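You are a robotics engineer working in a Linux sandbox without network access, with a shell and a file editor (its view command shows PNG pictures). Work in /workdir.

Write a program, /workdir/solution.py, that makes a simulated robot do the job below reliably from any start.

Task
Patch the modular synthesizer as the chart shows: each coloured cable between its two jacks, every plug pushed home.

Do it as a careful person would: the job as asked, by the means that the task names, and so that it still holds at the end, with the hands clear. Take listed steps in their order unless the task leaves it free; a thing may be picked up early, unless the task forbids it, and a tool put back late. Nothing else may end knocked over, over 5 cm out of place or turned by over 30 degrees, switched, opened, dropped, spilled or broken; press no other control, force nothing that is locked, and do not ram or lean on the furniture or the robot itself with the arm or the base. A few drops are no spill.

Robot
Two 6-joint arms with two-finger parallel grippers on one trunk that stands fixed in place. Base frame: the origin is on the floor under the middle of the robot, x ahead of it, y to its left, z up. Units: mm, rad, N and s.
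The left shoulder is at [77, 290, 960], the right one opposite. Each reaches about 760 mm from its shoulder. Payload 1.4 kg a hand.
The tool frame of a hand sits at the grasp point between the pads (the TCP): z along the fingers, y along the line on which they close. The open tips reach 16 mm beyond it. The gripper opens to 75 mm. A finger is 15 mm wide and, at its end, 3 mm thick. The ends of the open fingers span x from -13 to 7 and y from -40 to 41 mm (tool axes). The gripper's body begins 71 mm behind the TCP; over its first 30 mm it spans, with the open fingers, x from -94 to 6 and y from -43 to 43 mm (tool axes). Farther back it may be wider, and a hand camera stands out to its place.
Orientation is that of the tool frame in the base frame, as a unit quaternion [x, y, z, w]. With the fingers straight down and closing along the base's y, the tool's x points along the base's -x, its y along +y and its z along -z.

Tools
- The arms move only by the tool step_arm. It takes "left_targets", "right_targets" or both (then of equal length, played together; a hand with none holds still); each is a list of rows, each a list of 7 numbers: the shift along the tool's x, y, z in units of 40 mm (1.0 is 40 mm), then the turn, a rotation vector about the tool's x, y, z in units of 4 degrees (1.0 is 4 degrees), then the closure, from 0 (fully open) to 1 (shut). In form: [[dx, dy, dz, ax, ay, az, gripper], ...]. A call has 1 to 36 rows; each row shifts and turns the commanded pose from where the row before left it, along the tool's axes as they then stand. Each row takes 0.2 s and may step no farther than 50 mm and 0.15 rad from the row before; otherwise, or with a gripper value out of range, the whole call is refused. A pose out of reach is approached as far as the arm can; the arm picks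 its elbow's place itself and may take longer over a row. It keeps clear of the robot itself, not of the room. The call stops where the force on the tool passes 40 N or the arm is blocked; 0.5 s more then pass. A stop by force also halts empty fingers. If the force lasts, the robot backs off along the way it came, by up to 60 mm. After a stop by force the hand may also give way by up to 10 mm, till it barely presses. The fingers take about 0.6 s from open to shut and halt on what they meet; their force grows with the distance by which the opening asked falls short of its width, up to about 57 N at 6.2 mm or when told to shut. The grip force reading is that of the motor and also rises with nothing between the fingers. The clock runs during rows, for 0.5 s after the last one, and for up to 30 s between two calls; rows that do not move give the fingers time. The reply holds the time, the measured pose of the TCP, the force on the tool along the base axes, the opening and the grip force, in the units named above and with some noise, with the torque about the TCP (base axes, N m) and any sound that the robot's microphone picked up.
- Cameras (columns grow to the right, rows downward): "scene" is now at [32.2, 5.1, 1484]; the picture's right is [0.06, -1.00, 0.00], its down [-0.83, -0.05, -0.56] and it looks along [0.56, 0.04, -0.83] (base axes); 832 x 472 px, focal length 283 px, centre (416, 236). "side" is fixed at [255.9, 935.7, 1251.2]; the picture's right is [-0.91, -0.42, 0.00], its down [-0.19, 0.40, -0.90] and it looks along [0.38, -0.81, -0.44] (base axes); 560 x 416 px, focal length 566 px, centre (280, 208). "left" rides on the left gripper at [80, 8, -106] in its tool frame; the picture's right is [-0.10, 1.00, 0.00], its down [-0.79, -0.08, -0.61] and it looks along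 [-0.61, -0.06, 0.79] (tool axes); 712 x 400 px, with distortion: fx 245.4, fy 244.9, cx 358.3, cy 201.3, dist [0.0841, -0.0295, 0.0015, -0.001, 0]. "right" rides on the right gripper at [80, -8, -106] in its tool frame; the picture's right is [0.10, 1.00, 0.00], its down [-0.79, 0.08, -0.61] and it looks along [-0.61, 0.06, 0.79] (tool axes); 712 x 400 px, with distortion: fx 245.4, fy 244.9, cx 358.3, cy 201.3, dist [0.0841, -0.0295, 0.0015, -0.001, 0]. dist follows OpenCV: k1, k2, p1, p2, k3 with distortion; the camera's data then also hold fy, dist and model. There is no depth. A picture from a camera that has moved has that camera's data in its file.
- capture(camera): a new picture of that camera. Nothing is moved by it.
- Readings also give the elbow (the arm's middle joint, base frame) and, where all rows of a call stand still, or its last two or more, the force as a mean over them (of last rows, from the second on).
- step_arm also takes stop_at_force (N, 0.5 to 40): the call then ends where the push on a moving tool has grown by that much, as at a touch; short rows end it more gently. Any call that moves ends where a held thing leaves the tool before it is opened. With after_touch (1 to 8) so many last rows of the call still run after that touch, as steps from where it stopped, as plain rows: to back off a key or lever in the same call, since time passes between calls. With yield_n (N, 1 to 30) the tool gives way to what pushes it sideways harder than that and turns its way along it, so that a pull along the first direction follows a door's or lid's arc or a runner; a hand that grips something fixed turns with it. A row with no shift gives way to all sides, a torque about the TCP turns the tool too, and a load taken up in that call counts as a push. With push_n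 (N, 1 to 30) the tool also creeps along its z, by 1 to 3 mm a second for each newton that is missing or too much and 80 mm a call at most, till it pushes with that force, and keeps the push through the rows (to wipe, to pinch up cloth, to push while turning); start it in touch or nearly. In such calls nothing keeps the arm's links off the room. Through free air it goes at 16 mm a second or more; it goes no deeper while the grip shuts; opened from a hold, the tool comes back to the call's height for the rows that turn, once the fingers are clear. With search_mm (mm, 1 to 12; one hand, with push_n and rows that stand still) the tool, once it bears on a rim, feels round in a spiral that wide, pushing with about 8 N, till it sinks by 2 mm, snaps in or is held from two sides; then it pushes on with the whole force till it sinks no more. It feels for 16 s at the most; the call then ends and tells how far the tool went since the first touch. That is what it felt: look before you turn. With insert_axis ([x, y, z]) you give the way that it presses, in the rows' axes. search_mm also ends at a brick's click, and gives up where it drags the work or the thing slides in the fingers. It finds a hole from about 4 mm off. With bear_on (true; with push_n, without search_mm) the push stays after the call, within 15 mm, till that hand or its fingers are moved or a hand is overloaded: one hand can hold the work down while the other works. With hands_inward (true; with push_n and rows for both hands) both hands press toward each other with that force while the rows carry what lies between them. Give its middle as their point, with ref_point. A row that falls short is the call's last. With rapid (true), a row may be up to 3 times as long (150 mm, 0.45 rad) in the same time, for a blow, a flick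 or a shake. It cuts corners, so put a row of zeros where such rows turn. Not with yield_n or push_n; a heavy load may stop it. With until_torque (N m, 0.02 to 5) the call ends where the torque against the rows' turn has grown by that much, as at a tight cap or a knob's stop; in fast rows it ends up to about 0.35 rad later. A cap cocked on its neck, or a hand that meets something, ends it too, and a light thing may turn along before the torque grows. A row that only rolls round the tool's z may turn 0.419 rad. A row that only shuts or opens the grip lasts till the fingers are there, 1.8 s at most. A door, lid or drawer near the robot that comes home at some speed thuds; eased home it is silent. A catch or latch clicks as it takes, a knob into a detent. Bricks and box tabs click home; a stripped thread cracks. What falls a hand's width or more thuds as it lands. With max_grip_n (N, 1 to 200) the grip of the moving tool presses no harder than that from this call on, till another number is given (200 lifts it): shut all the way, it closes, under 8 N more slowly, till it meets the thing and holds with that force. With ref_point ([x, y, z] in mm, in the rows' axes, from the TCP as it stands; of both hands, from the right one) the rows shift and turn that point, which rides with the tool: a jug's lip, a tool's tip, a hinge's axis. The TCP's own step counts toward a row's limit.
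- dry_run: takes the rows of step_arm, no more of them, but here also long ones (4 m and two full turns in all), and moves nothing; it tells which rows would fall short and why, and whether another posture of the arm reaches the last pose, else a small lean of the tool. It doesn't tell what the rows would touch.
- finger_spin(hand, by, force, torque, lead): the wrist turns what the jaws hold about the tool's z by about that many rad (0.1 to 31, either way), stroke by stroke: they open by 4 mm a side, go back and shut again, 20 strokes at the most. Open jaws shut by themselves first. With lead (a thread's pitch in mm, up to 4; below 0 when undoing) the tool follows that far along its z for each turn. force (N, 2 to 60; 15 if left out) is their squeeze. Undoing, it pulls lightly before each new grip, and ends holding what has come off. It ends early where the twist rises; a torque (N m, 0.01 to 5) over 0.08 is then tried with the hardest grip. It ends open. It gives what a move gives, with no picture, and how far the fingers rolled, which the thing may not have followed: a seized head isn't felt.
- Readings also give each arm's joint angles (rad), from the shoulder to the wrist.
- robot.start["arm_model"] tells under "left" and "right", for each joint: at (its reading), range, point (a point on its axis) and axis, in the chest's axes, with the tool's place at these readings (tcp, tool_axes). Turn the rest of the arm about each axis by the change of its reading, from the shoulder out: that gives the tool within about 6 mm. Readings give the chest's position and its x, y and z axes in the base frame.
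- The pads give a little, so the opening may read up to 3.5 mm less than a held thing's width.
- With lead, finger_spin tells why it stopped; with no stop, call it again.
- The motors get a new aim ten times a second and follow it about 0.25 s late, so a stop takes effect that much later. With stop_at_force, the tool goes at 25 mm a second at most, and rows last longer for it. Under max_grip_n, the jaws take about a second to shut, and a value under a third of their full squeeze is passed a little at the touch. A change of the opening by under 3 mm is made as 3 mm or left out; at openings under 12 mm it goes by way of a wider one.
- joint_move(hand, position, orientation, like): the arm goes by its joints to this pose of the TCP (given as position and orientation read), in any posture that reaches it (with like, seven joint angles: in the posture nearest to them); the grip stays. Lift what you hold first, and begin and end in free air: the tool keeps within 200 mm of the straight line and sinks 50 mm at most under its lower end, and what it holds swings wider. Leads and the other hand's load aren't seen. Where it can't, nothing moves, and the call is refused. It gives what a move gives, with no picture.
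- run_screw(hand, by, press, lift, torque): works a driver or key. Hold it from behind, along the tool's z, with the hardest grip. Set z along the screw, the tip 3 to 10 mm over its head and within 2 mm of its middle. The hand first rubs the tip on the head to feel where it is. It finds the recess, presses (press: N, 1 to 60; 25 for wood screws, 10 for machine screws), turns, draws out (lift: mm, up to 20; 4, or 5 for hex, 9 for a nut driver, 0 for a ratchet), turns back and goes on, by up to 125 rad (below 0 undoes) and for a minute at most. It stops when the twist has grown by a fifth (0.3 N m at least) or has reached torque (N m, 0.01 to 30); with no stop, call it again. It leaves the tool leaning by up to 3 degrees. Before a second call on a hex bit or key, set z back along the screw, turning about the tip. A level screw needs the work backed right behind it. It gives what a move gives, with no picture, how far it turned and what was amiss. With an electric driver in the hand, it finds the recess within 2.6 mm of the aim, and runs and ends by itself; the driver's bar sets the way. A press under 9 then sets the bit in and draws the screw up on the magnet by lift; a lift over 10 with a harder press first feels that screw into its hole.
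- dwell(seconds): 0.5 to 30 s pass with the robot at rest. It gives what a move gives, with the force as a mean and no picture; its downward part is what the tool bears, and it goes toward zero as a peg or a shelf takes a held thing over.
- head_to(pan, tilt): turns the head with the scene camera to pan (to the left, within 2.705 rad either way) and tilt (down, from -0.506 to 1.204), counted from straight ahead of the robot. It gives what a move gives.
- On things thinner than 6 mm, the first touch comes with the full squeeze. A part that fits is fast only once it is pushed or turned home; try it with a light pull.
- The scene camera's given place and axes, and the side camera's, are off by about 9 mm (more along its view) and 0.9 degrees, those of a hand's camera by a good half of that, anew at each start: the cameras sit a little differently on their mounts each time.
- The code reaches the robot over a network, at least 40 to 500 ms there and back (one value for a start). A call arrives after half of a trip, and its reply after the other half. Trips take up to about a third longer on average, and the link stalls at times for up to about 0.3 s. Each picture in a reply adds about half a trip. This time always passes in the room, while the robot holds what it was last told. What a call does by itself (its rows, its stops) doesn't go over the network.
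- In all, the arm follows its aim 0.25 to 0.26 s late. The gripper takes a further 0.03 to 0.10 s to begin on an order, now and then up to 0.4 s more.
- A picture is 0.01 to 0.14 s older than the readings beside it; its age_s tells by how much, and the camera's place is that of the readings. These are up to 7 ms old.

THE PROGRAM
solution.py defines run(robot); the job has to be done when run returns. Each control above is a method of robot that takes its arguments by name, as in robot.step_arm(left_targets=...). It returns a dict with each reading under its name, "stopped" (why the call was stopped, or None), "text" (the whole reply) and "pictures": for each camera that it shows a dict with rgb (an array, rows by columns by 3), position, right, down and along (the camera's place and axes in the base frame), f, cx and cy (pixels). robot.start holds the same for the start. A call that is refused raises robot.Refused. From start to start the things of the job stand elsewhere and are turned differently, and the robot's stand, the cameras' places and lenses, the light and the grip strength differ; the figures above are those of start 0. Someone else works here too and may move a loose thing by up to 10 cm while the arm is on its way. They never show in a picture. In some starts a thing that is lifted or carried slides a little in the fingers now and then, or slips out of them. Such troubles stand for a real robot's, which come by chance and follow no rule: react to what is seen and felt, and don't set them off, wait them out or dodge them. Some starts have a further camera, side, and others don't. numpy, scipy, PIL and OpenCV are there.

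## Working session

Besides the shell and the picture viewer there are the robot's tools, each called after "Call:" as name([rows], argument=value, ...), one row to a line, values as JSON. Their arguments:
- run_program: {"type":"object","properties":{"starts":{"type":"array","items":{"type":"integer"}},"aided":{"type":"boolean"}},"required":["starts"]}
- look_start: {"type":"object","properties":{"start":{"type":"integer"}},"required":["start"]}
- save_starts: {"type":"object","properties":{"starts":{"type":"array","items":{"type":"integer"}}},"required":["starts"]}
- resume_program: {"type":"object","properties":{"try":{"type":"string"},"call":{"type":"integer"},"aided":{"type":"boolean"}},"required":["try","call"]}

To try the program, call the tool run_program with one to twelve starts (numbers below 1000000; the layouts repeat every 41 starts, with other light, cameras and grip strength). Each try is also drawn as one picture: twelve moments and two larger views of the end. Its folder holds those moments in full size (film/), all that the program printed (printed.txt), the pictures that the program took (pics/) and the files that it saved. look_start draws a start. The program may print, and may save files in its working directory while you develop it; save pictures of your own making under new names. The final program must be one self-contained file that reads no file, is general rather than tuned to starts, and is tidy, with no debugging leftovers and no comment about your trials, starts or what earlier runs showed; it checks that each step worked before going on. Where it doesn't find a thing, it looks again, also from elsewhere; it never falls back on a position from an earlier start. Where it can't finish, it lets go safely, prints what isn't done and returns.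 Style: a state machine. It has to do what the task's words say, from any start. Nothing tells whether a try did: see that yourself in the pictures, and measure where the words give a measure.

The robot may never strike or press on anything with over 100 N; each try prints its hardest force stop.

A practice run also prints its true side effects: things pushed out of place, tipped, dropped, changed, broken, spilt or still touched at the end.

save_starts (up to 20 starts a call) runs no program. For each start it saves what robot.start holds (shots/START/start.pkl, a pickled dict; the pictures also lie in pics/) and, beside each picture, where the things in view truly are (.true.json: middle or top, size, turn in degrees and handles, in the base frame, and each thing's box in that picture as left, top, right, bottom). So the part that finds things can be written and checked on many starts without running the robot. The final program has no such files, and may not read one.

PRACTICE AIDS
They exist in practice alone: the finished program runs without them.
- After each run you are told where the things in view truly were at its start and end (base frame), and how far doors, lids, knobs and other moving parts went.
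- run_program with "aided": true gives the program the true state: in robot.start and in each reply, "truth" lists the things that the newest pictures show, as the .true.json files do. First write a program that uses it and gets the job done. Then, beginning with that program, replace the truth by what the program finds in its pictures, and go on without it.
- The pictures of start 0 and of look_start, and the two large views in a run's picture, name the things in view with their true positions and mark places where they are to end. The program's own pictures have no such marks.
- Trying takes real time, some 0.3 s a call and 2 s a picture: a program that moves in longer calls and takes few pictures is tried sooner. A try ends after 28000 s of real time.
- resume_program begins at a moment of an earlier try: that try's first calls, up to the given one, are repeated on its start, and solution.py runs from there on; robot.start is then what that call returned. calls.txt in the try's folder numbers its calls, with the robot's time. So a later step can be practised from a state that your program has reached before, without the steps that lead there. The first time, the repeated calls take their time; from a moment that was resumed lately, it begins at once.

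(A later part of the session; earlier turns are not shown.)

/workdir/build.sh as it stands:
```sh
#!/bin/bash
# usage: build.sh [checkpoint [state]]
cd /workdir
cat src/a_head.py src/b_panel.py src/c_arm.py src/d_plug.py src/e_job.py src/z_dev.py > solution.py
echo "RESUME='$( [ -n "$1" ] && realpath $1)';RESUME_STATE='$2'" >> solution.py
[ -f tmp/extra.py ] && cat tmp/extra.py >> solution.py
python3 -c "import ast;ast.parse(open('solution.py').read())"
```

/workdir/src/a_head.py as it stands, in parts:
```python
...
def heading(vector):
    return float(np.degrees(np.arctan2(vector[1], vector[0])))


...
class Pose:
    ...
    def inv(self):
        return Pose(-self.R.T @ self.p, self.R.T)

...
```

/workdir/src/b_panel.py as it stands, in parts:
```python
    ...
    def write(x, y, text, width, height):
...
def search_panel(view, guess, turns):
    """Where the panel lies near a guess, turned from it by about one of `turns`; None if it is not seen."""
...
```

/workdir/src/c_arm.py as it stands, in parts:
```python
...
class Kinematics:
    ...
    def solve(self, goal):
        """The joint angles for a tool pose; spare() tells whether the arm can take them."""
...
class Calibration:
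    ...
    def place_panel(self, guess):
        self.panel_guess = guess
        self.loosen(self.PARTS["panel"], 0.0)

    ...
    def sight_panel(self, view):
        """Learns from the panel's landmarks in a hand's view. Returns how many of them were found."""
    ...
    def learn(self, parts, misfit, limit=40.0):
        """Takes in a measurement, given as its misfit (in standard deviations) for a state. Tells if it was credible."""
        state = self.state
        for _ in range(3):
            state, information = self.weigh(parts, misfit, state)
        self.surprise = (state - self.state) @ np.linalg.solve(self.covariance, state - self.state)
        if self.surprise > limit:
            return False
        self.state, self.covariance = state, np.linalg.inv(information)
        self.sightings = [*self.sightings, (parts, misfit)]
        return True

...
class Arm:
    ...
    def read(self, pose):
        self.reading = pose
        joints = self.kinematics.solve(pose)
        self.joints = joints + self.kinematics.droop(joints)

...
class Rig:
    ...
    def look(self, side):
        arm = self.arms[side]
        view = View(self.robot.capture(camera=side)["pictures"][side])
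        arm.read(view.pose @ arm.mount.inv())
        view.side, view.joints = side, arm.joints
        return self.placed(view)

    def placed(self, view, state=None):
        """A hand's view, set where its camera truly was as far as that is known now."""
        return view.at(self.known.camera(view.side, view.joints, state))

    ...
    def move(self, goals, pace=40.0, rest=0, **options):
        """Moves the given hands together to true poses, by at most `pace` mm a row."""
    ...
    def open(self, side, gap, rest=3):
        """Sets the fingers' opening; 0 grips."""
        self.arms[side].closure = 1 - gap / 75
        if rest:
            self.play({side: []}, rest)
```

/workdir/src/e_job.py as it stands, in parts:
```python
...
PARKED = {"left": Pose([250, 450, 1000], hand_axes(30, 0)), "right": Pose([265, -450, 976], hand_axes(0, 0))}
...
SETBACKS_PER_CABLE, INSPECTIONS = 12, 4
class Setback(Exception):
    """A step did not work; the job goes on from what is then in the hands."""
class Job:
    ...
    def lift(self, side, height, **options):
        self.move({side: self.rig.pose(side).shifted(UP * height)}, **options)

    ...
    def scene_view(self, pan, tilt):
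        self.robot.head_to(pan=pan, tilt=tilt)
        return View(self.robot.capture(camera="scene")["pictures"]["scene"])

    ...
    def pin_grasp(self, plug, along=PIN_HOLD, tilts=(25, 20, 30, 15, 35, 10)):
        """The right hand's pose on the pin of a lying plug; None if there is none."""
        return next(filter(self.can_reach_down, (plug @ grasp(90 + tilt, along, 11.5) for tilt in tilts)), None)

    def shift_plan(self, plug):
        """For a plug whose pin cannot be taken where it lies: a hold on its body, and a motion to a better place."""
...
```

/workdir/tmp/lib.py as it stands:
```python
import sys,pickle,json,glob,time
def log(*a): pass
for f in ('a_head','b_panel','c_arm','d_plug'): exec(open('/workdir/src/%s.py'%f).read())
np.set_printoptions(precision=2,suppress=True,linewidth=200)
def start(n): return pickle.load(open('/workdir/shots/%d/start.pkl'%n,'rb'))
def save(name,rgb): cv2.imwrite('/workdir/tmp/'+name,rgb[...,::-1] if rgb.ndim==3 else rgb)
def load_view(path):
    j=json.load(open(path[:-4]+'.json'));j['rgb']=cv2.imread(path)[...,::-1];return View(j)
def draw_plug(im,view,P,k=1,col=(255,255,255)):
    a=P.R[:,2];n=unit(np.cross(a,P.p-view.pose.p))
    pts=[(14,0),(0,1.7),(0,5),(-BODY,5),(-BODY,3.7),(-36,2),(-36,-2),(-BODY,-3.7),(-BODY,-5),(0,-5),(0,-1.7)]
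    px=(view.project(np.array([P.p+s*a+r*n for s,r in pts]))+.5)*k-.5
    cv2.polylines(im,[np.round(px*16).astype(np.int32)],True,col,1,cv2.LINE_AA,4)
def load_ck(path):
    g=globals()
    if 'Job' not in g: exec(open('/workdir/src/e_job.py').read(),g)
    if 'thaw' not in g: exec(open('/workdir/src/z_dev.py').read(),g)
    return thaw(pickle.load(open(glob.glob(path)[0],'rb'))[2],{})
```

```bash
cd /workdir && sed -n 1,420p src/e_job.py
```

```text
# ---------------------------------------------------------------- the job

TABLE_Z, BOARD_Z = 740.0, 749.0
PARKED = {"left": Pose([250, 450, 1000], hand_axes(30, 0)), "right": Pose([265, -450, 976], hand_axes(0, 0))}
# The hand's outermost points in the tool frame: fingertips, camera, gripper body and wrist.
HULL = np.array([[0, 0, 16], [104, 0, -100], [104, 0, -130], [75, 0, -100], [-94, 50, -64], [-94, -50, -64],
                 [10, 50, -64], [10, -50, -64], [-44, 0, -200]], float)
# At a hand-over the two hands close at right angles; the left one looks from two places on its way to the plug.
QUARTER_TURN = Pose(R=about_z(90))
LOOKOUTS = (Pose([50, -80, -90]), Pose([35, 0, -12]))
WITHDRAWN = Pose([10, 0, -50])
# How far from the body the right hand takes a pin.
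PIN_HOLD = 12.3
# The fingers' opening on a pin and on a body.
PIN_GAPS, BODY_GAPS = (0.8, 3.6), (7.0, 10.5)
# The farthest that a cable's two plugs are taken apart, seen from above.
SPAN = 270.0
# From a lying plug to where its cable's other plug is handed over.
BESIDE = np.array([70.0, 100.0, 95.0])
# A place that suits the right hand.
HANDY_SPOT = np.array([450.0, -120.0, BOARD_Z])
SETBACKS_PER_CABLE, INSPECTIONS = 12, 4


class Setback(Exception):
    """A step did not work; the job goes on from what is then in the hands."""


class Job:
    """The state machine. Each state is a method that returns the name of the next one.

    The right hand picks a plug up by its pin and holds it out; the left hand takes it by its body and plugs it in.
    A cable's second plug is picked up before the first is carried off, so that nothing is dragged."""

    def __init__(self, robot):
        self.robot = robot
        self.rig = Rig(robot)
        self.known = self.rig.known
        self.chart, self.patch = None, {}
        self.plugged, self.abandoned = set(), set()
        self.colour, self.loose = None, []
        self.grips = {"left": None, "right": None}
        self.last_seen = self.depot = np.array([400.0, 0.0, BOARD_Z])
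        self.misses, self.drift = [], np.zeros(2)
        self.setbacks = dict.fromkeys([None, *COLOURS], 0)
        self.inspections = 0

    def work(self, state="survey"):
        while state:
            checkpoint(self, state)  #D
            try:
                state = getattr(self, state)()
            except (Setback, self.robot.Refused) as setback:
                print(f"{self.colour or 'start'}, {state}: {setback}")
                log("SETBACK", state, setback); snap("side", "scene")  #D
                self.setbacks[self.colour] += 1
                state = "recover" if self.setbacks[self.colour] < SETBACKS_PER_CABLE + 8 else "report"

    # ------------------------------------------------------------ helpers

    def open_jacks(self):
        return [jack for jack in self.patch[self.colour] if jack not in self.plugged]

    def jack_place(self, jack):
        return self.known.panel()(JACKS[jack])

    def standing(self, jack, offset=(0, 0, 0)):
        """The pose of a plug that is home in a jack, or offset from there in the panel's axes."""
        panel = self.known.panel()
        return Pose(panel(JACKS[jack] + offset), hand_axes(heading(panel.R[:, 0]), 0))

    def hold(self, jack):
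        """The left hand's pose on a plug for this jack, in the plug's frame: the farther the jack, the more it leans."""
        for lean in range(25, 60, 3):
            hold = grasp(lean, -17, 8)
            if self.rig.spare("left", self.standing(jack, (5, 0, PIN + 18)) @ hold) > 0.3:
                break
        return hold

    def plug_in(self, side):
        return self.rig.pose(side) @ self.grips[side]

    def headroom(self, pose, floor):
        """How far the hand keeps above a level, and off the robot's platform, the synthesizer and the chart."""
        points = pose(HULL)
        x, _, z = points.T
        panel, chart = self.known.panel().inv()(points), self.chart.inv()(points)
        return min((z - floor).min(), np.maximum(x - 175, z - 895).min(),
                   np.max([*(np.abs(panel[:, :2]) - [95, 195]).T, panel[:, 2] - 50], axis=0).min(),
                   np.max([chart[:, 0] - 150, np.abs(chart[:, 1]) - 260, chart[:, 2] - 40], axis=0).min())

    def can_take(self, side, pose, floor, spare=0.05):
        return self.rig.spare(side, pose) > spare and self.headroom(pose, floor) > 0

    def check_grips(self):
        for side, grip in self.grips.items():
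            if grip and self.rig.arms[side].gap < 0.5:
                self.grips[side] = None
                raise Setback(f"the plug slipped out of the {side} hand")

    def move(self, goals, **options):
        reply = self.rig.move(goals, **options)
        if reply["stopped"]:
            self.rig.play({side: [] for side in goals}, 2)
        self.check_grips()
        if reply["stopped"]:
            raise Setback("a hand was stopped on its way")

    def travel(self, side, goal, floor, rest=2):
        """Moves a hand to a pose, by way of a higher one if it would dip under a level on the way."""
        route = self.rig.route(side, goal)
        if min(self.headroom(route(u), floor) for u in np.linspace(0.2, 0.8, 7)) < 0:
            self.move({side: route(0.5).shifted([0, 0, 50])})
        self.move({side: goal}, rest=rest)

    def lift(self, side, height, **options):
        self.move({side: self.rig.pose(side).shifted(UP * height)}, **options)

    def press(self, side, depth, step, force):
        """Lowers a hand until it meets this force. Returns the reply."""
        aim = self.rig.arms[side].aim
        reply = self.rig.play({side: [aim.shifted(-UP * d) for d in np.arange(step, depth + step, step)]}, stop_at_force=force)
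        self.check_grips()
        return reply

    def scene_view(self, pan, tilt):
        self.robot.head_to(pan=pan, tilt=tilt)
        return View(self.robot.capture(camera="scene")["pictures"]["scene"])

    def panel_view(self):
        """A view from the left hand that shows the panel where it is thought to be; else looks for it anew."""
        view = self.rig.look("left")
        found = self.known.sight_panel(view)
        log("landmarks", found)  #D
        if not found:
            panel = search_panel(self.rig.placed(view), self.known.panel(), np.arange(-45, 46, 3))
            if panel:
                self.known.place_panel(panel)
            if not panel or not self.known.sight_panel(view):
                self.panel_lost = True
            raise Setback("the synthesizer is not where it was")
        return self.rig.placed(view)

    # ------------------------------------------------------------ getting to know the scene

    def survey(self):
        """Finds the synthesizer and reads the chart, with the arms out of the way."""
        for side in SIDES:
            self.rig.open(side, 0, 0)
        self.move(PARKED)
        for pan, tilt in ((0.3, 0.8), (0.5, 0.65), (0.0, 0.9), (0.9, 0.85), (-0.5, 0.8)):
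            view = self.scene_view(pan, tilt)
            panel = search_panel(view, Pose([520 * np.cos(pan), 150 + 520 * np.sin(pan), PANEL_Z]), np.arange(-60, 61, 3))
            reading = panel and read_chart(view, panel)
            if reading:
                self.known.place_panel(panel)
                self.chart = reading[0]
                self.patch = {colour: sorted(jacks, key=lambda jack: JACKS[jack][1]) for colour, jacks in reading[1].items()}
                return "calibrate"
        print("The synthesizer and its chart were not found.")
        return "report"

    def viewpoints(self, side, count):
        """Hand poses that show the panel from postures as unlike as possible, the best view of it first."""
        random, panel, mount = np.random.default_rng(0), self.known.panel(), self.known.mount(side)
        poses, joints, overview = [], [], []
        for trial in range(6000):
            R = hand_axes(*random.uniform([-100, -15, -50], [100, 85, 50]))
            sight = unit(R @ mount.R @ [random.uniform(-0.5, 0.5), random.uniform(-0.5, -0.15), 1])
            target = panel([-15, random.uniform(-110, 70), 0])
            pose = Pose(target - sight * random.uniform(160, 280 + trial / 20) - R @ mount.p, R)
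            if sight[2] < -0.42 and self.can_take(side, pose, 860, 0.12):
                local = (pose @ mount).inv()(panel(LANDMARKS))
                x, y = local[:, 0] / local[:, 2], local[:, 1] / local[:, 2]
                seen = np.sum((local[:, 2] > 0) & (np.abs(x) < 1.2) & (y > -0.7) & (y < 0.9 * np.abs(x) - 0.2) & (y < 0.3))
                if seen >= 12:
                    poses.append(pose)
                    joints.append(self.known.joints(side, pose) * [1.5, 1.5, 1.5, 1, 1, 0.8])
                    overview.append(seen - 10 * sight[2])
            if len(poses) >= 150:
                break
        if not poses:
            raise Setback(f"the {side} hand cannot get a view of the panel")
        joints, chosen = np.array(joints), [int(np.argmax(overview))]
        while len(chosen) < min(count, len(poses)):
            chosen.append(int(np.argmax(np.linalg.norm(joints[:, None] - joints[chosen], axis=2).min(axis=1))))
        for i in range(1, len(chosen)):
            chosen[i:] = sorted(chosen[i:], key=lambda j: norm(joints[j] - joints[chosen[i - 1]]))
        return [poses[i] for i in chosen]

    def calibrate(self):
        """Learns how each hand and its camera truly lie, from views of the panel."""
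        first = self.known.panel()
        for side, count in (("left", 9), ("right", 7)):
            found = []
            for pose in self.viewpoints(side, count):
                self.travel(side, pose, 840, rest=1)
                found.append(self.known.sight_panel(self.rig.look(side)))
            log(side, found)  #D
            self.travel(side, PARKED[side] if side == "left" else Pose([350, -100, 950], hand_axes(0, 0)), 840, 0)
            if np.count_nonzero(found) < count - 3:
                raise Setback(f"the {side} hand's camera did not make out the panel")
        self.known.revise()
        self.chart = self.chart.shifted(self.known.panel().p - first.p)
        log(self.known.panel().p, heading(self.known.panel().R[:, 0]))  #D
        return "decide"

    def decide(self):
        """Chooses the next step from what is plugged in and what is in the hands."""
        if self.colour is None or self.colour in self.abandoned or not self.open_jacks():
            waiting = [colour for colour, jacks in self.patch.items()
                       if colour not in self.abandoned and not self.plugged.issuperset(jacks)]
            if not waiting:
                return "inspect"
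            self.colour, self.loose = waiting[0], []
        if self.grips["right"] and not self.grips["left"]:
            return "present"
        if sum(grip is not None for grip in self.grips.values()) == len(self.open_jacks()):
            return "carry"
        if self.loose:
            return "pick"
        return "lay" if self.grips["left"] else "find"

    # ------------------------------------------------------------ picking up

    def look_down(self, spot, height):
        """A view of a spot from above, with the right hand's camera about `height` over it; None if out of reach."""
        mount = self.known.mount("right")
        swivel = heading(spot - self.rig.arms["right"].kinematics.points[0])
        for share, lean in ((0, -10), (0, 0), (0.5, 0), (0.5, 15), (1, 0), (1, 15), (1, 30), (1, 45)):
            R = hand_axes(share * swivel, lean)
            sight = R @ mount.R @ [0, -0.5, 1]
            pose = Pose(spot + sight * height / sight[2] - R @ mount.p, R)
            if self.can_take("right", pose, 790):
                self.travel("right", pose, 800, rest=1)
                return self.rig.look("right")
        return None

    def plugs_near(self, spot, reach, height):
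        """Looks down on a spot. Returns the loose plugs of the present cable that the right hand can pick up there."""
        view = self.look_down(spot, height)
        if view is None:
            return []
        taken = [self.standing(jack) for jack in self.patch[self.colour] if jack in self.plugged]
        taken += [self.plug_in("left")] if self.grips["left"] else []
        plugs = []
        for plug, score in lying_plugs(view, self.colour, BOARD_Z + 5, spot, reach):
            log("   lying", plug.p, heading(plug.R[:, 2]), score, on_wood(view, plug))  #D
            if not on_wood(view, plug):
                plug = Pose(view.on_level(view.project(plug.p), TABLE_Z + 5), plug.R)
            apart = [norm(view.project(plug([0, 0, -12])) - view.project(other([0, 0, -12]))) for other in taken]
            if score > 0.7 and min(apart, default=99) > 25 and (self.pin_grasp(plug) or self.shift_plan(plug)):
                plugs.append(plug)
        note("lying", view, plugs=plugs)  #D
        return plugs[:2]

    def can_reach_down(self, pose):
        return all(self.can_take("right", pose.shifted(UP * lift), TABLE_Z - 8) for lift in (0, 25))

    def pin_grasp(self, plug, along=PIN_HOLD, tilts=(25, 20, 30, 15, 35, 10)):
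        """The right hand's pose on the pin of a lying plug; None if there is none."""
        return next(filter(self.can_reach_down, (plug @ grasp(90 + tilt, along, 11.5) for tilt in tilts)), None)

    def shift_plan(self, plug):
        """For a plug whose pin cannot be taken where it lies: a hold on its body, and a motion to a better place."""
        middle = plug @ Pose([0, 0, -12])
        holds = list(filter(self.can_reach_down, (middle @ Pose(R=about_x(flip)) @ grasp(90 + tilt, 0, 11.5)
                                                  for tilt in (0, -15, 15, -30, 30) for flip in (0, 180))))
        way, swing = unit((HANDY_SPOT - middle.p) * [1, 1, 0]), wrap(195 - heading(plug.R[:, 2]))
        for share in (0.4, 0.6, 0.8, 1.0):
            motion = Pose(middle.p + 100 * share * way, about_z(share * swing)) @ Pose(-middle.p)
            for hold in holds if self.pin_grasp(motion @ plug, tilts=[25]) else []:
                if self.can_reach_down(motion @ hold):
                    return hold, motion
        return None

    def close_on(self, goal):
        """Lowers the open right hand until it touches, and shuts it. Returns the opening."""
        self.move({"right": goal.shifted(UP * 16)}, rest=1)
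        self.rig.settle("right", goal.shifted(UP * 10), 1.2)
        self.press("right", 27, 3, 6)
        self.rig.open("right", 0, 4)
        log("gap", self.rig.arms["right"].gap, goal.R.T @ (self.rig.pose("right").p - goal.p))  #D
        return self.rig.arms["right"].gap

    def find(self):
        """Looks for the present cable's plugs: where plugs were last seen, then all over the table."""
        self.rig.open("right", 18, 0)
        spots = [self.last_seen + [0, -40, 0], self.depot]
        if len(self.open_jacks()) == 2:
            spots += [np.array([x, y, BOARD_Z]) for y in (-300, -100, 100) for x in (350, 550)]
        for spot in spots:
            self.loose = sorted(self.plugs_near(spot, 250, 250), key=lambda plug: -plug.p[1])[:len(self.open_jacks())]
            if self.loose:
                return "pick"
        if len(self.open_jacks()) == 1:
            return "unplug"
        self.setbacks[self.colour] += 4
        raise Setback("no plug is in sight and in reach")

    def pick(self):
        """The right hand takes a lying plug by its pin."""
        rig = self.rig
        expected = self.loose.pop(0)
        rig.open("right", 18, 0)
        for _ in range(3):
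            plugs = self.plugs_near(expected.p, 150, 170)
            if not plugs:
                raise Setback("the plug is no longer where it was")
            plug, *others = sorted(plugs, key=lambda plug: norm(plug.p - expected.p))
            if norm(plug.p - expected.p) < 45:
                break
            expected = plug
        compare(self.colour, plug)  #D
        self.last_seen = plug.p
        if len(self.open_jacks()) == 2 and not self.grips["left"]:
            self.loose = others or self.loose
            if not self.setbacks[self.colour]:
                self.depot = plug.p
        self.loose.insert(0, plug)
        if not self.pin_grasp(plug):
            return "shift"
        for along in PIN_HOLD + np.array([0, 3.5, 6.5]):
            gap = self.close_on(self.pin_grasp(plug, along) or self.pin_grasp(plug).shifted(plug.R[:, 2] * (along - PIN_HOLD)))
            if PIN_GAPS[0] < gap < PIN_GAPS[1]:
                self.grips["right"] = centred(rig.pose("right").inv() @ self.loose.pop(0))
                self.move({"right": rig.pose("right").shifted([10, 0, 70])})
                return "decide"
            rig.open("right", 18, 2)
            if gap <= PIN_GAPS[0]:
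                break
        raise Setback("the fingers did not get the pin")

    def shift(self):
        """The right hand moves a lying plug by its body to where its pin can be taken."""
        rig = self.rig
        hold, motion = self.shift_plan(self.loose[0])
        self.setbacks[self.colour] += 1
        rig.open("right", 24, 0)
        if not BODY_GAPS[0] < self.close_on(hold) < BODY_GAPS[1]:
            rig.open("right", 24, 2)
            raise Setback("the fingers did not get the plug's body")
        hold = rig.pose("right")
        self.lift("right", 16)
        self.move({"right": (motion @ hold).shifted(UP * 14)}, pace=20, rest=1)
        self.press("right", 33, 3, 6)
        rig.open("right", 22, 2)
        self.lift("right", 50)
        self.loose[0] = motion @ self.loose[0]
        return "pick" if self.setbacks[self.colour] < SETBACKS_PER_CABLE else "recover"

    # ------------------------------------------------------------ handing over

    def station(self, wanted, places):
        """The right hand's pose at the place nearest to the wanted one where the left hand can take its plug."""
        held, hold = self.grips["right"], self.hold(self.open_jacks()[1 if self.grips["left"] else 0])
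        for place in sorted(places, key=lambda place: norm(place - wanted)):
            for yaw, lean in ((75, 60), (75, 75), (60, 45), (75, 45), (90, 75), (90, 60), (60, 60)):
                R = hand_axes(yaw, lean)
                pose = Pose(place - R @ held.p, R)
                poses = [("right", pose), ("right", pose @ WITHDRAWN)]
                poses += [("left", pose @ held @ QUARTER_TURN @ shift @ hold) for shift in (Pose(), *LOOKOUTS)]
                if all(self.can_take(side, each, 800, 0.25) for side, each in poses):
                    return pose
        raise Setback("there is no place where both hands can meet")

    def station_by_panel(self):
        """A station within the cable's reach of its first jack, clear of the left hand at work there."""
        jack = self.jack_place([*(self.plugged & set(self.patch[self.colour])), *self.open_jacks()][0])
        places = level_grid(jack, (300, 300), 20, 920).reshape(-1, 3)
        places = places[(np.linalg.norm((places - jack)[:, :2], axis=1) < SPAN) & (places[:, 1] < jack[1] - 120)]
        return self.station(jack + [-20, -170, 130], places)

    def present(self):
        """The right hand holds its plug out, and the left hand comes to look at it."""
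        if len(self.open_jacks()) == 2:
            wanted = self.loose[0].p + BESIDE if self.loose else self.plug_in("right").p
            pose = self.station(wanted, level_grid(wanted, (130, 130), 20, max(wanted[2], 849)).reshape(-1, 3))
        else:
            pose = self.station_by_panel()
        log("station", pose.p, pose.R[:, 2])  #D
        self.rig.open("left", 40, 0)
        lookout = pose @ self.grips["right"] @ QUARTER_TURN @ LOOKOUTS[0] @ self.hold(self.open_jacks()[0])
        self.move({"right": pose, "left": lookout}, rest=2)
        return "take"

    def take(self):
        """The left hand measures the plug from two sides and takes it by its body."""
        rig, hold = self.rig, self.hold(self.open_jacks()[0])
        views, guess = [rig.look("left")], self.plug_in("right") @ QUARTER_TURN
        plug, score = fit_plug(views, self.colour, guess, [2, 4, 4, 8, 2])
        note("take", views[0], plug=plug, guess=guess)  #D
        self.move({"left": plug @ LOOKOUTS[1] @ hold}, rest=2)
        views.append(rig.look("left"))
        plug, score = fit_plug(views, self.colour, plug, [4, 2, 3, 4, 2])
        note("take", views[1], plug=plug, guess=guess); log("take", score, (guess.inv() @ plug).p, np.degrees(turn_vector((guess.inv() @ plug).R))); compare(self.colour, plug)  #D
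        if score < 0.5:
            raise Setback("the plug is not seen in the right hand")
        held = rig.pose("right").inv() @ plug
        rig.open("left", 22, 0)
        self.move({"left": plug @ hold}, pace=10, rest=1)
        rig.settle("left", plug @ hold, 1.2)
        carried = rig.pose("left").inv() @ rig.pose("right") @ held
        rig.open("left", 0, 4)
        log("gaps", rig.arms["left"].gap, rig.arms["right"].gap)  #D
        if not BODY_GAPS[0] < rig.arms["left"].gap < BODY_GAPS[1]:
            rig.open("left", 30, 2)
            self.move({"left": plug @ LOOKOUTS[1] @ hold}, pace=20)
            raise Setback("the left hand did not get the plug")
        self.grips = {"left": centred(carried), "right": None}
        rig.open("right", 18, 2)
        self.move({"right": rig.pose("right") @ WITHDRAWN})
        return "decide"

    # ------------------------------------------------------------ plugging in

    def over(self, height, offset=(0, 0)):
        """The left hand's pose with the pin's tip at this height over the jack."""
        return self.standing(self.open_jacks()[0], (*offset, PIN + height)) @ self.grips["left"].inv()
```

```bash
cd /workdir && sed -n '421,$p' src/e_job.py; cat src/z_dev.py
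```

```text
    def tip(self, known=None):
        """Where the pin's tip is from the jack, in the panel's axes."""
        known = known or self.known
        plug = known.panel().inv() @ known.hand("left", self.rig.arms["left"].joints) @ self.grips["left"]
        return plug([0, 0, PIN]) - JACKS[self.open_jacks()[0]]

    def carry(self):
        """Brings the plug high over its jack, with the cable's other end following, and checks the panel's place."""
        rig, goals = self.rig, {"left": self.over(130)}
        if self.grips["right"]:
            goals["right"] = self.station_by_panel()
            if rig.pose("right").p[2] < 880:
                self.move({"left": rig.pose("left").shifted([0, 30, 80]), "right": rig.pose("right").shifted(UP * 80)})
        elif norm(rig.pose("right").p - rig.pose("left").p) < 150:
            goals["right"] = rig.pose("right").shifted([0, -60, 0])
        self.move(goals)
        self.move({"left": self.over(70, (-15, 0))}, pace=25, rest=1)
        self.panel_view()
        self.misses = []
        return "aim"

    def aim(self):
        """Measures the panel and the plug's front end in one picture, from over a bare spot beside the jack."""
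        rig, jack = self.rig, JACKS[self.open_jacks()[0]]
        crowd = sum(np.sign(JACKS[other][1] - jack[1]) for other in self.plugged if norm(JACKS[other] - jack) < 40)
        aside = np.array([0.0, -6.0 if crowd > 0 else 6.0])
        self.drift = aside / 6
        if rig.spare("left", self.over(18, aside)) < 0.05:
            raise Setback("the jack is out of reach with this hold")
        self.move({"left": self.over(18, aside)}, pace=25, stop_at_force=22)
        rig.play({"left": []}, 1)
        view, guess = self.panel_view(), self.plug_in("left")
        plug, score = fit_plug([view], self.colour, guess, [0.1, 2, 4, 0.1, 0.1], whole=False)
        note("aim", view, plug=plug, guess=guess); log("aim", score, (guess.inv() @ plug).p); compare(self.colour, plug)  #D
        if score > 0.3:
            self.grips["left"] = rig.pose("left").inv() @ plug
        rig.settle("left", self.over(15, aside), 2.0, 2)
        return "touch"

    def look_in_touch(self):
        """A view while the pin bears on the panel, and the calibration as it is under that load."""
        view, loaded = self.rig.look("left"), copy.copy(self.known)
        found = loaded.sight_panel(view)
        log("   found", found, "moved", self.tip(loaded) - self.tip())  #D
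        return view.at(loaded.camera("left", view.joints)), loaded

    def touch(self):
        """Sets the pin's tip on the panel. That tells how far it is along the camera's line of sight to it."""
        for force in (6, 8):
            self.press("left", 40, 2.5, force)
            if self.tip()[2] < 4:
                break
        view, loaded = self.look_in_touch()
        hand = loaded.hand("left", view.joints)
        tip = (hand @ self.grips["left"])([0, 0, PIN])
        spot = view.on_level(view.project(tip), PANEL_Z)
        note("touch", view, guess=hand @ self.grips["left"], points=[spot])  #D
        if norm(spot - tip) > 12:
            raise Setback("the pin did not come down on the panel")
        self.grips["left"] = self.grips["left"].shifted(hand.R.T @ (spot - tip))
        log("TOUCH", spot - tip, self.tip(loaded)); compare(self.colour, hand @ self.grips["left"])  #D
        return "probe"

    def likeliest_offset(self):
        """Where to put the tip next, from the jack, seeing that it did not go in at the earlier places."""
        grid = level_grid((0, 0), (8.25, 8.25), 0.5, 0)[..., :2]
        belief = (1 + np.sum((grid / [1.8, 1.1]) ** 2, axis=2)) ** -2
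        for miss in self.misses:
            belief *= 1 - 0.9 * np.exp(-(np.sum((grid - miss) ** 2, axis=2) / 1.8) ** 2)
        return grid.reshape(-1, 2)[np.argmax(cv2.GaussianBlur(belief, (0, 0), 1.6))]

    def probe(self):
        """Tries the pin at the likeliest place with a light push."""
        offset = self.likeliest_offset() - self.drift
        self.lift("left", 6 - self.tip()[2], pace=10)
        self.move({"left": self.over(5, offset)}, pace=10)
        self.rig.settle("left", self.over(3.5, offset), 0.9, 5)
        before = self.tip()
        self.press("left", 28, 2, 7)
        log("aimed", offset, "at", before, "pressed", self.tip())  #D
        if -2.5 <= self.tip()[2] < -0.7:
            self.press("left", 20, 1.5, 10)
            log("again", self.tip())  #D
        if self.tip()[2] < -2.5:
            return "seat"
        view, loaded = self.look_in_touch()
        self.misses.append(self.tip(loaded)[:2])
        self.drift += 0.5 * (np.clip(self.misses[-1] - before[:2], -2, 2) - self.drift)
        note("miss", view, guess=loaded.hand("left", view.joints) @ self.grips["left"]); log("MISS", self.tip(loaded)); compare(self.colour, loaded.hand("left", view.joints) @ self.grips["left"])  #D
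        if len(self.misses) > 15:
            raise Setback("the pin does not find the jack")
        if len(self.misses) % 6:
            return "probe"
        self.lift("left", 12, pace=10)
        return "aim"

    def seat(self):
        """Pushes the plug until it snaps home or goes no deeper, and lets go of it."""
        for force in (17, 25):
            reply = self.press("left", 30, 1.5, force)
            log("seat", self.tip(), "snap" in reply["text"]); compare(self.colour, self.plug_in("left"))  #D
            if "snap" in reply["text"]:
                break
        else:
            if self.tip()[2] > -11:
                raise Setback("the plug does not go home")
        self.jack = self.open_jacks()[0]
        self.plugged.add(self.jack)
        self.grips["left"] = None
        self.rig.open("left", 18, 2)
        self.move({"left": self.rig.pose("left").shifted(self.known.panel().R @ [-25, 0, 70])}, pace=20, rest=1)
        return "verify"

    def protrusion(self, view, colour, jack):
        """How far a plug stands out of a jack; None if none is seen there."""
        plug, score = fit_plug([view], colour, self.standing(jack, (0, 0, 3)), [0.1, 1, 4, 3, 0.1])
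        note("seated", view, plug=plug); log("   standing", jack, score, plug.p[2] - PANEL_Z)  #D
        return plug.p[2] - PANEL_Z if score > 0.55 else None

    def verify(self):
        """Looks whether the plug stands home in its jack."""
        height = self.protrusion(self.panel_view(), self.colour, self.jack)
        if height is not None and height > 2.5:
            self.grip_standing(self.jack, height)
            self.setbacks[self.colour] += 1
            return "seat" if self.setbacks[self.colour] < SETBACKS_PER_CABLE else "recover"
        self.lift("left", 60)
        return "decide"

    def grip_standing(self, jack, height):
        """The left hand takes hold of a plug that stands in a jack."""
        rig, hold = self.rig, self.hold(jack)
        rig.open("left", 20, 0)
        self.move({"left": self.standing(jack, (-10, 0, height + 35)) @ hold}, pace=25, rest=1)
        self.panel_view()
        plug = self.standing(jack, (0, 0, height))
        self.move({"left": plug @ hold}, pace=10, rest=1)
        rig.settle("left", plug @ hold, 1.2)
        rig.open("left", 0, 4)
        self.plugged.discard(jack)
        if not BODY_GAPS[0] < rig.arms["left"].gap < BODY_GAPS[1]:
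            rig.open("left", 18, 2)
            raise Setback("there is no plug to take hold of")
        self.grips["left"] = centred(rig.pose("left").inv() @ plug)
        self.patch[self.colour].sort(key=lambda other: other != jack)

    # ------------------------------------------------------------ making good

    def recover(self):
        """Lifts the hands clear after a setback; gives a cable up after too many."""
        rig = self.rig
        goals = {side: rig.pose(side).shifted(UP * np.clip(930 - rig.pose(side).p[2], 0, 70)) for side in SIDES}
        self.move(goals, pace=20, rest=2)
        if self.colour is None:
            self.known.reset()
            return "survey" if self.setbacks[None] < 3 else "finish"
        if self.setbacks[self.colour] >= SETBACKS_PER_CABLE:
            return "abandon"
        if not self.grips["left"] and not self.grips["right"]:
            self.move({"left": PARKED["left"]})
        return "decide"

    def unplug(self):
        """Pulls a cable's one plug out again, to get at its other end."""
        jack, = self.plugged & set(self.patch[self.colour])
        self.move({"right": PARKED["right"]})
        self.travel("left", self.standing(jack, (-25, 0, 120)) @ self.hold(jack), 860, rest=1)
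        self.panel_view()
        self.grip_standing(jack, 0.0)
        self.lift("left", 40, pace=8)
        return "decide"

    def lay(self):
        """The left hand lifts its cable until it hangs, and lays the free plug down where the right hand can pick it up."""
        rig, R = self.rig, hand_axes(-45, 60)
        self.setbacks[self.colour] += 1
        self.move({"right": PARKED["right"]})
        here = rig.pose("left").p
        self.move({"left": Pose([min(here[0], 480), here[1], 1140], R)}, pace=30)
        snap("side")  #D
        self.move({"left": Pose([*self.depot[:2], 1140], R)}, pace=20, rest=5)
        snap("side")  #D
        self.move({"left": Pose(self.depot + BESIDE + [20, 40, 30], R)}, pace=15, rest=2)
        snap("side")  #D
        self.loose = self.plugs_near(self.depot, 250, 200)[:1]
        if not self.loose:
            raise Setback("the cable's free plug did not come to lie in reach")
        return "pick"

    def abandon(self):
        """Sets down what the hands hold of a cable that is given up."""
        self.abandoned.add(self.colour)
        for side in SIDES:
            if self.grips[side]:
                self.grips[side] = None
                self.press(side, 200, 6, 8)
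                self.rig.open(side, 30)
                self.lift(side, 120)
        return "decide"

    # ------------------------------------------------------------ finishing

    def inspect(self):
        """Looks at every plug once more, from three places."""
        self.inspections += 1
        self.move({"right": PARKED["right"]})
        heights = {(colour, jack): [] for colour, jacks in self.patch.items() for jack in jacks if jack in self.plugged}
        for y in (-100, 0, 100):
            self.travel("left", self.standing("FILTER CUTOFF", (-110, y, 110)) @ grasp(25, -17, 8), 860, rest=1)
            view = self.panel_view()
            for (colour, jack), seen in heights.items():
                height = self.protrusion(view, colour, jack) if abs(JACKS[jack][1] - y) < 140 else None
                seen += [] if height is None else [height]
        for (colour, jack), seen in heights.items():
            if min(seen, default=99) > 2.5:
                print(f"{colour}: the plug in {jack} does not seem to be home")
                if self.inspections < INSPECTIONS:
                    self.colour, self.jack, self.loose = colour, jack, []
                    self.grip_standing(jack, min(seen, default=0.0))
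                    return "seat"
                self.plugged.discard(jack)
        return "finish"

    def finish(self):
        self.move({side: self.rig.pose(side).shifted(UP * 50) for side in SIDES})
        self.move(PARKED)
        snap("side", "scene")  #D
        return "report"

    def report(self):
        for side in SIDES:
            self.rig.open(side, 30)
        missing = [f"{colour} in {jack}" for colour, jacks in self.patch.items() for jack in jacks if jack not in self.plugged]
        print("The patch is complete." if self.patch and not missing else "Not done: " + (", ".join(missing) or "all of it"))
        return None




# ---------------------------------------------------------------- development harness
import pickle, time, os
np.set_printoptions(precision=2, suppress=True, linewidth=200)
KEYS = ('t:', 'left_', 'right_', 'chest', 'head', 'left joints', 'right joints')
class Spy:
    def __init__(s, robot, n=0): s.r = robot; s.n = n; s.start = robot.start; s.Refused = robot.Refused; s.t0 = time.time(); s.truth = None; s.t = 0
    def __getattr__(s, name):
        def call(**kw):
            r = getattr(s.r, name)(**kw); s.n += 1; s.truth = r.get('truth', s.truth); s.t = r.get('t', s.t)
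            for c, pic in (r.get('pictures') or {}).items():
                import json
                cv2.imwrite('p_%03d_%s.png' % (s.n, c), pic['rgb'][..., ::-1], [cv2.IMWRITE_PNG_COMPRESSION, 1])
                json.dump({k: np.asarray(v).tolist() for k, v in pic.items() if k != 'rgb'}, open('p_%03d_%s.json' % (s.n, c), 'w'))
            notes = [l for l in r['text'].split('\n') if l and not l.startswith(KEYS) and not l.startswith('stops so far')]
            if name != 'capture' and notes and not (len(notes) == 1 and 'as much as was asked' in notes[0]): log('   #', name, {k: v for k, v in kw.items() if 'targets' not in k}, [n[:330] for n in notes])
            return r
        return call
SPY = [None]
def log(*a):
    with open('log.txt', 'a') as f: print('[%d t%.0f w%.0f]' % (SPY[0].n, SPY[0].t, time.time() - SPY[0].t0), *[round(float(x), 2) if isinstance(x, (float, np.floating)) else x for x in a], file=f)
def freeze(o, memo):
    if isinstance(o, Spy): return ('@spy',)
    if isinstance(o, dict): return {k: freeze(v, memo) for k, v in o.items() if k != 'sightings'}
    if isinstance(o, (list, tuple, set)): return type(o)(freeze(v, memo) for v in o)
    if type(o).__name__ in globals() and hasattr(o, '__dict__') and not isinstance(o, np.ndarray):
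        if id(o) in memo: return ('@ref', id(o))
        memo[id(o)] = 1; return ('@obj', id(o), type(o).__name__, freeze(o.__dict__, memo))
    return o
def thaw(o, memo):
    if isinstance(o, tuple) and o and isinstance(o[0], str) and o[0][:1] == '@':
        if o[0] == '@spy': return SPY[0]
        if o[0] == '@ref': return memo[o[1]]
        x = memo[o[1]] = object.__new__(globals()[o[2]]); x.__dict__.update(thaw(o[3], memo))
        if o[2] == 'Calibration': x.sightings = []
        return x
    if isinstance(o, dict): return {k: thaw(v, memo) for k, v in o.items()}
    if isinstance(o, (list, tuple, set)): return type(o)(thaw(v, memo) for v in o)
    return o
def checkpoint(job, state):
    log('=====', state, job.colour); pickle.dump((SPY[0].n, state, freeze(job, {})), open('ck_%03d_%s.pk' % (SPY[0].n, state), 'wb'))
def note(tag, view, **kw):
    pickle.dump(dict(tag=tag, n=SPY[0].n, side=getattr(view, 'side', 'scene'), pose=(view.pose.p, view.pose.R), **freeze(kw, {})), open('v_%03d_%s.pk' % (SPY[0].n, tag), 'wb'))
def snap(*cams):
    for c in cams or ('side',):
        try: SPY[0].capture(camera=c)
        except SPY[0].Refused: pass
def true_plugs(col):
    out = []
    for t in SPY[0].truth or []:
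        if t['name'] == col + ' mini plug':
            y = np.radians(t['yaw']); a = np.radians(t['tilt']); ax = -np.array([-np.sin(a) * np.sin(y), np.sin(a) * np.cos(y), np.cos(a)])
            out.append((np.array(t['centre']) + 11 * ax, ax))
    return out
def compare(col, P):
    T = [t for t in SPY[0].truth or [] if t['name'] == col + ' mini plug']
    if T:
        c = P([0, 0, -11]); t = min(T, key=lambda t: norm(t['centre'] - c)); e = t['centre'] - c
        log('   truth-est', e, 'in plug frame', P.R.T @ e, 'tilt', t['tilt'], 'est %.0f' % np.degrees(np.arccos(-P.R[2, 2])))
_play = Rig.play
def play(self, paths, rest=0, **kw):
    r = _play(self, paths, rest, **kw)
    if VERBOSE: log('     lag', *[(h[0], np.round(e[:3], 1).tolist(), np.round(np.degrees(e[3:]), 1).tolist(), self.arms[h].force.tolist()) for h in paths for e in [self.arms[h].reading.minus(self.arms[h].aim)]])
    return r
Rig.play = play
VERBOSE = False
def run(robot):
    spy = SPY[0] = Spy(robot)
    if robot.start.get('t', 99) > 0.5:
        spy.n, state, frozen = pickle.load(open(RESUME, 'rb')); job = thaw(frozen, {}); state = RESUME_STATE or state
    else: job, state = Job(spy), 'survey'
    job.work(state)
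```

```bash
cd /workdir && nproc && free -g | head -2 && python3 - <<'EOF'
import re
p='src/e_job.py'; s=open(p).read()
def rep(a,b,n=1):
    global s
    assert s.count(a)==n,(a,s.count(a))
    s=s.replace(a,b)
rep("SETBACKS_PER_CABLE, INSPECTIONS = 12, 4","# A plug that seems to stand out farther than this is not home.\nPROUD = 3.5\nSETBACKS_PER_CABLE, INSPECTIONS = 12, 4")
rep("height is not None and height > 2.5","height is not None and height > PROUD")
rep("min(seen, default=99) > 2.5","min(seen, default=99) > PROUD")
rep("self.colour, self.loose = None, []\n        self.grips","self.colour, self.jack, self.loose = None, None, []\n        self.panel_lost = False\n        self.grips")
rep('''        """A view from the left hand that shows the panel where it is thought to be; else looks for it anew."""
        view = self.rig.look("left")
        found = self.known.sight_panel(view)
        log("landmarks", found)  #D
        if not found:
            panel = search_panel(self.rig.placed(view), self.known.panel(), np.arange(-45, 46, 3))
            if panel:
                self.known.place_panel(panel)
            if not panel or not self.known.sight_panel(view):
                self.panel_lost = True
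            raise Setback("the synthesizer is not where it was")
        return self.rig.placed(view)
''','''        """A view from the left hand that shows the panel where it is thought to be."""
        view = self.rig.look("left")
        found = self.known.sight_panel(view)
        log("landmarks", found)  #D
        if not found:
            self.panel_lost = True
            raise Setback("the synthesizer is not seen where it was")
        return self.rig.placed(view)
''')
rep('''            if score > 0.7 and min(apart, default=99) > 25 and (self.pin_grasp(plug) or self.shift_plan(plug)):
''','''            off_synthesizer = np.any(np.abs(self.known.panel().inv()(plug.p)[:2]) > [90, 190])
            if score > 0.7 and min(apart, default=99) > 25 and off_synthesizer and (self.pin_grasp(plug) or self.shift_plan(plug)):
''')
rep('''            return "abandon"
        if not self.grips["left"] and not self.grips["right"]:
            self.move({"left": PARKED["left"]})
        return "decide"
''','''            return "abandon"
        if self.panel_lost:
            return "relocate"
        if not self.grips["left"] and not self.grips["right"]:
            self.move({"left": PARKED["left"]})
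        return "decide"

    def relocate(self):
        """Looks for the synthesizer anew: with the left hand's camera from two heights, and with the head's."""
        for rise in (0, 70):
            self.lift("left", rise, rest=1)
            view, before = self.rig.look("left"), self.known.panel()
            for source in ("memory", "hand", "head"):
                trial = copy.copy(self.known)
                trial.state, trial.covariance = trial.state.copy(), trial.covariance.copy()
                if source != "memory":
                    wide = view if source == "hand" else self.scene_view(np.radians(heading(before.p)), 0.8)
                    panel = search_panel(wide, before, np.arange(-45, 46, 3))
                    if not panel:
                        continue
                    trial.place_panel(panel)
                if trial.sight_panel(view):
                    self.known = self.rig.known = trial
                    self.panel_lost = False
                    return "decide"
        raise Setback("the synthesizer is not found")
''')
open(p,'w').write(s)
p='src/c_arm.py'; s=open(p).read()
rep('''        self.surprise = (state - self.state) @ np.linalg.solve(self.covariance, state - self.state)
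        if self.surprise > limit:
''','''        if (state - self.state) @ np.linalg.solve(self.covariance, state - self.state) > limit:
''')
open(p,'w').write(s)
EOF
./build.sh; cat tmp/pr.sh; cat tmp/show.py; ls runs | tail -20
```

```text
2
               total        used        free      shared  buff/cache   available
Mem:               3           0           3           0           0           3
#!/bin/bash
# pr.sh RUN START [grep pattern]
grep -E "${3:-.}" /workdir/runs/$(printf %03d $1)_start$2/log.txt | cut -c1-${W:-170}
exec(open('/workdir/tmp/lib.py').read())
import os
# show.py run first last [cols scale]: pictures of calls first..last with the noted plugs drawn in
run=glob.glob("/workdir/runs/%03d_start%s"%(int(sys.argv[1].split(":")[0]),(sys.argv[1].split(":")+["*"])[1]))[0];a,b=int(sys.argv[2]),int(sys.argv[3])
cols=int(sys.argv[4]) if len(sys.argv)>4 else 3;k=float(sys.argv[5]) if len(sys.argv)>5 else .8
only=sys.argv[6].split(',') if len(sys.argv)>6 and sys.argv[6]!='-' else None
crop=[int(x) for x in sys.argv[7].split(',')] if len(sys.argv)>7 else None
def thaw(o,memo):
    if isinstance(o,tuple) and o and isinstance(o[0],str):
        if o[0]=='@ref': return memo[o[1]]
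        if o[0]=='@obj': memo[o[1]]=Pose(o[3]['p'],o[3]['R']);return memo[o[1]]
    if isinstance(o,dict): return {k:thaw(v,memo) for k,v in o.items()}
    if isinstance(o,list): return [thaw(v,memo) for v in o]
    return o
ims=[]
for f in sorted(glob.glob(run+'/p_*.png'),key=lambda f:int(os.path.basename(f).split('_')[1])):
    n=int(os.path.basename(f).split('_')[1])
    if not a<=n<=b: continue
    notes=[thaw(pickle.load(open(g,'rb')),{}) for g in glob.glob(run+'/v_%03d_*.pk'%n)]
    if only and not any(o in f or any(o==d['tag'] for d in notes) for o in only): continue
    v=load_view(f);im=cv2.resize(v.rgb,None,fx=k,fy=k,interpolation=cv2.INTER_CUBIC if k>1 else cv2.INTER_AREA);tag=''
    if os.environ.get('G'): im=(255*(im/255.)**float(os.environ['G'])).astype(np.uint8)
    for d in notes:
        w=v.at(Pose(*d['pose']));tag+=' '+d['tag']
        if os.environ.get('N'): continue
        for key,col in (('guess',(255,0,255)),('plug',(255,255,255)),('plugs',(255,255,255))):
            P=d.get(key)
            for p in (P if isinstance(P,list) else [P] if P else []): draw_plug(im,w,p,k,col)
        for p in np.reshape(d.get('points',[]),(-1,3)):
            cv2.circle(im,tuple(int(x) for x in np.clip((w.project(p)+.5)*k-.5,-999,9999)*16),32,(0,255,255),1,cv2.LINE_AA,4)
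    if crop and v.width==712: im=im[int(crop[1]*k):int(crop[3]*k),int(crop[0]*k):int(crop[2]*k)].copy()
    cv2.putText(im,os.path.basename(f)[2:-4]+tag,(4,14),0,0.45,(255,255,0),1);ims.append(im)
h=max(i.shape[0] for i in ims);w=max(i.shape[1] for i in ims);M=np.zeros((-(-len(ims)//cols)*h,cols*w,3),np.uint8)
for j,i in enumerate(ims): M[j//cols*h:j//cols*h+i.shape[0],j%cols*w:j%cols*w+i.shape[1]]=i
save('a.png',M);print(len(ims),M.shape)
020_start3
021_start3
022_start1
022_start11
022_start14
022_start17
022_start2
022_start23
022_start26
022_start29
022_start32
022_start37
022_start5
022_start7
023_start11
023_start3
024_start14
024_start32
024_start37
024_start5
```

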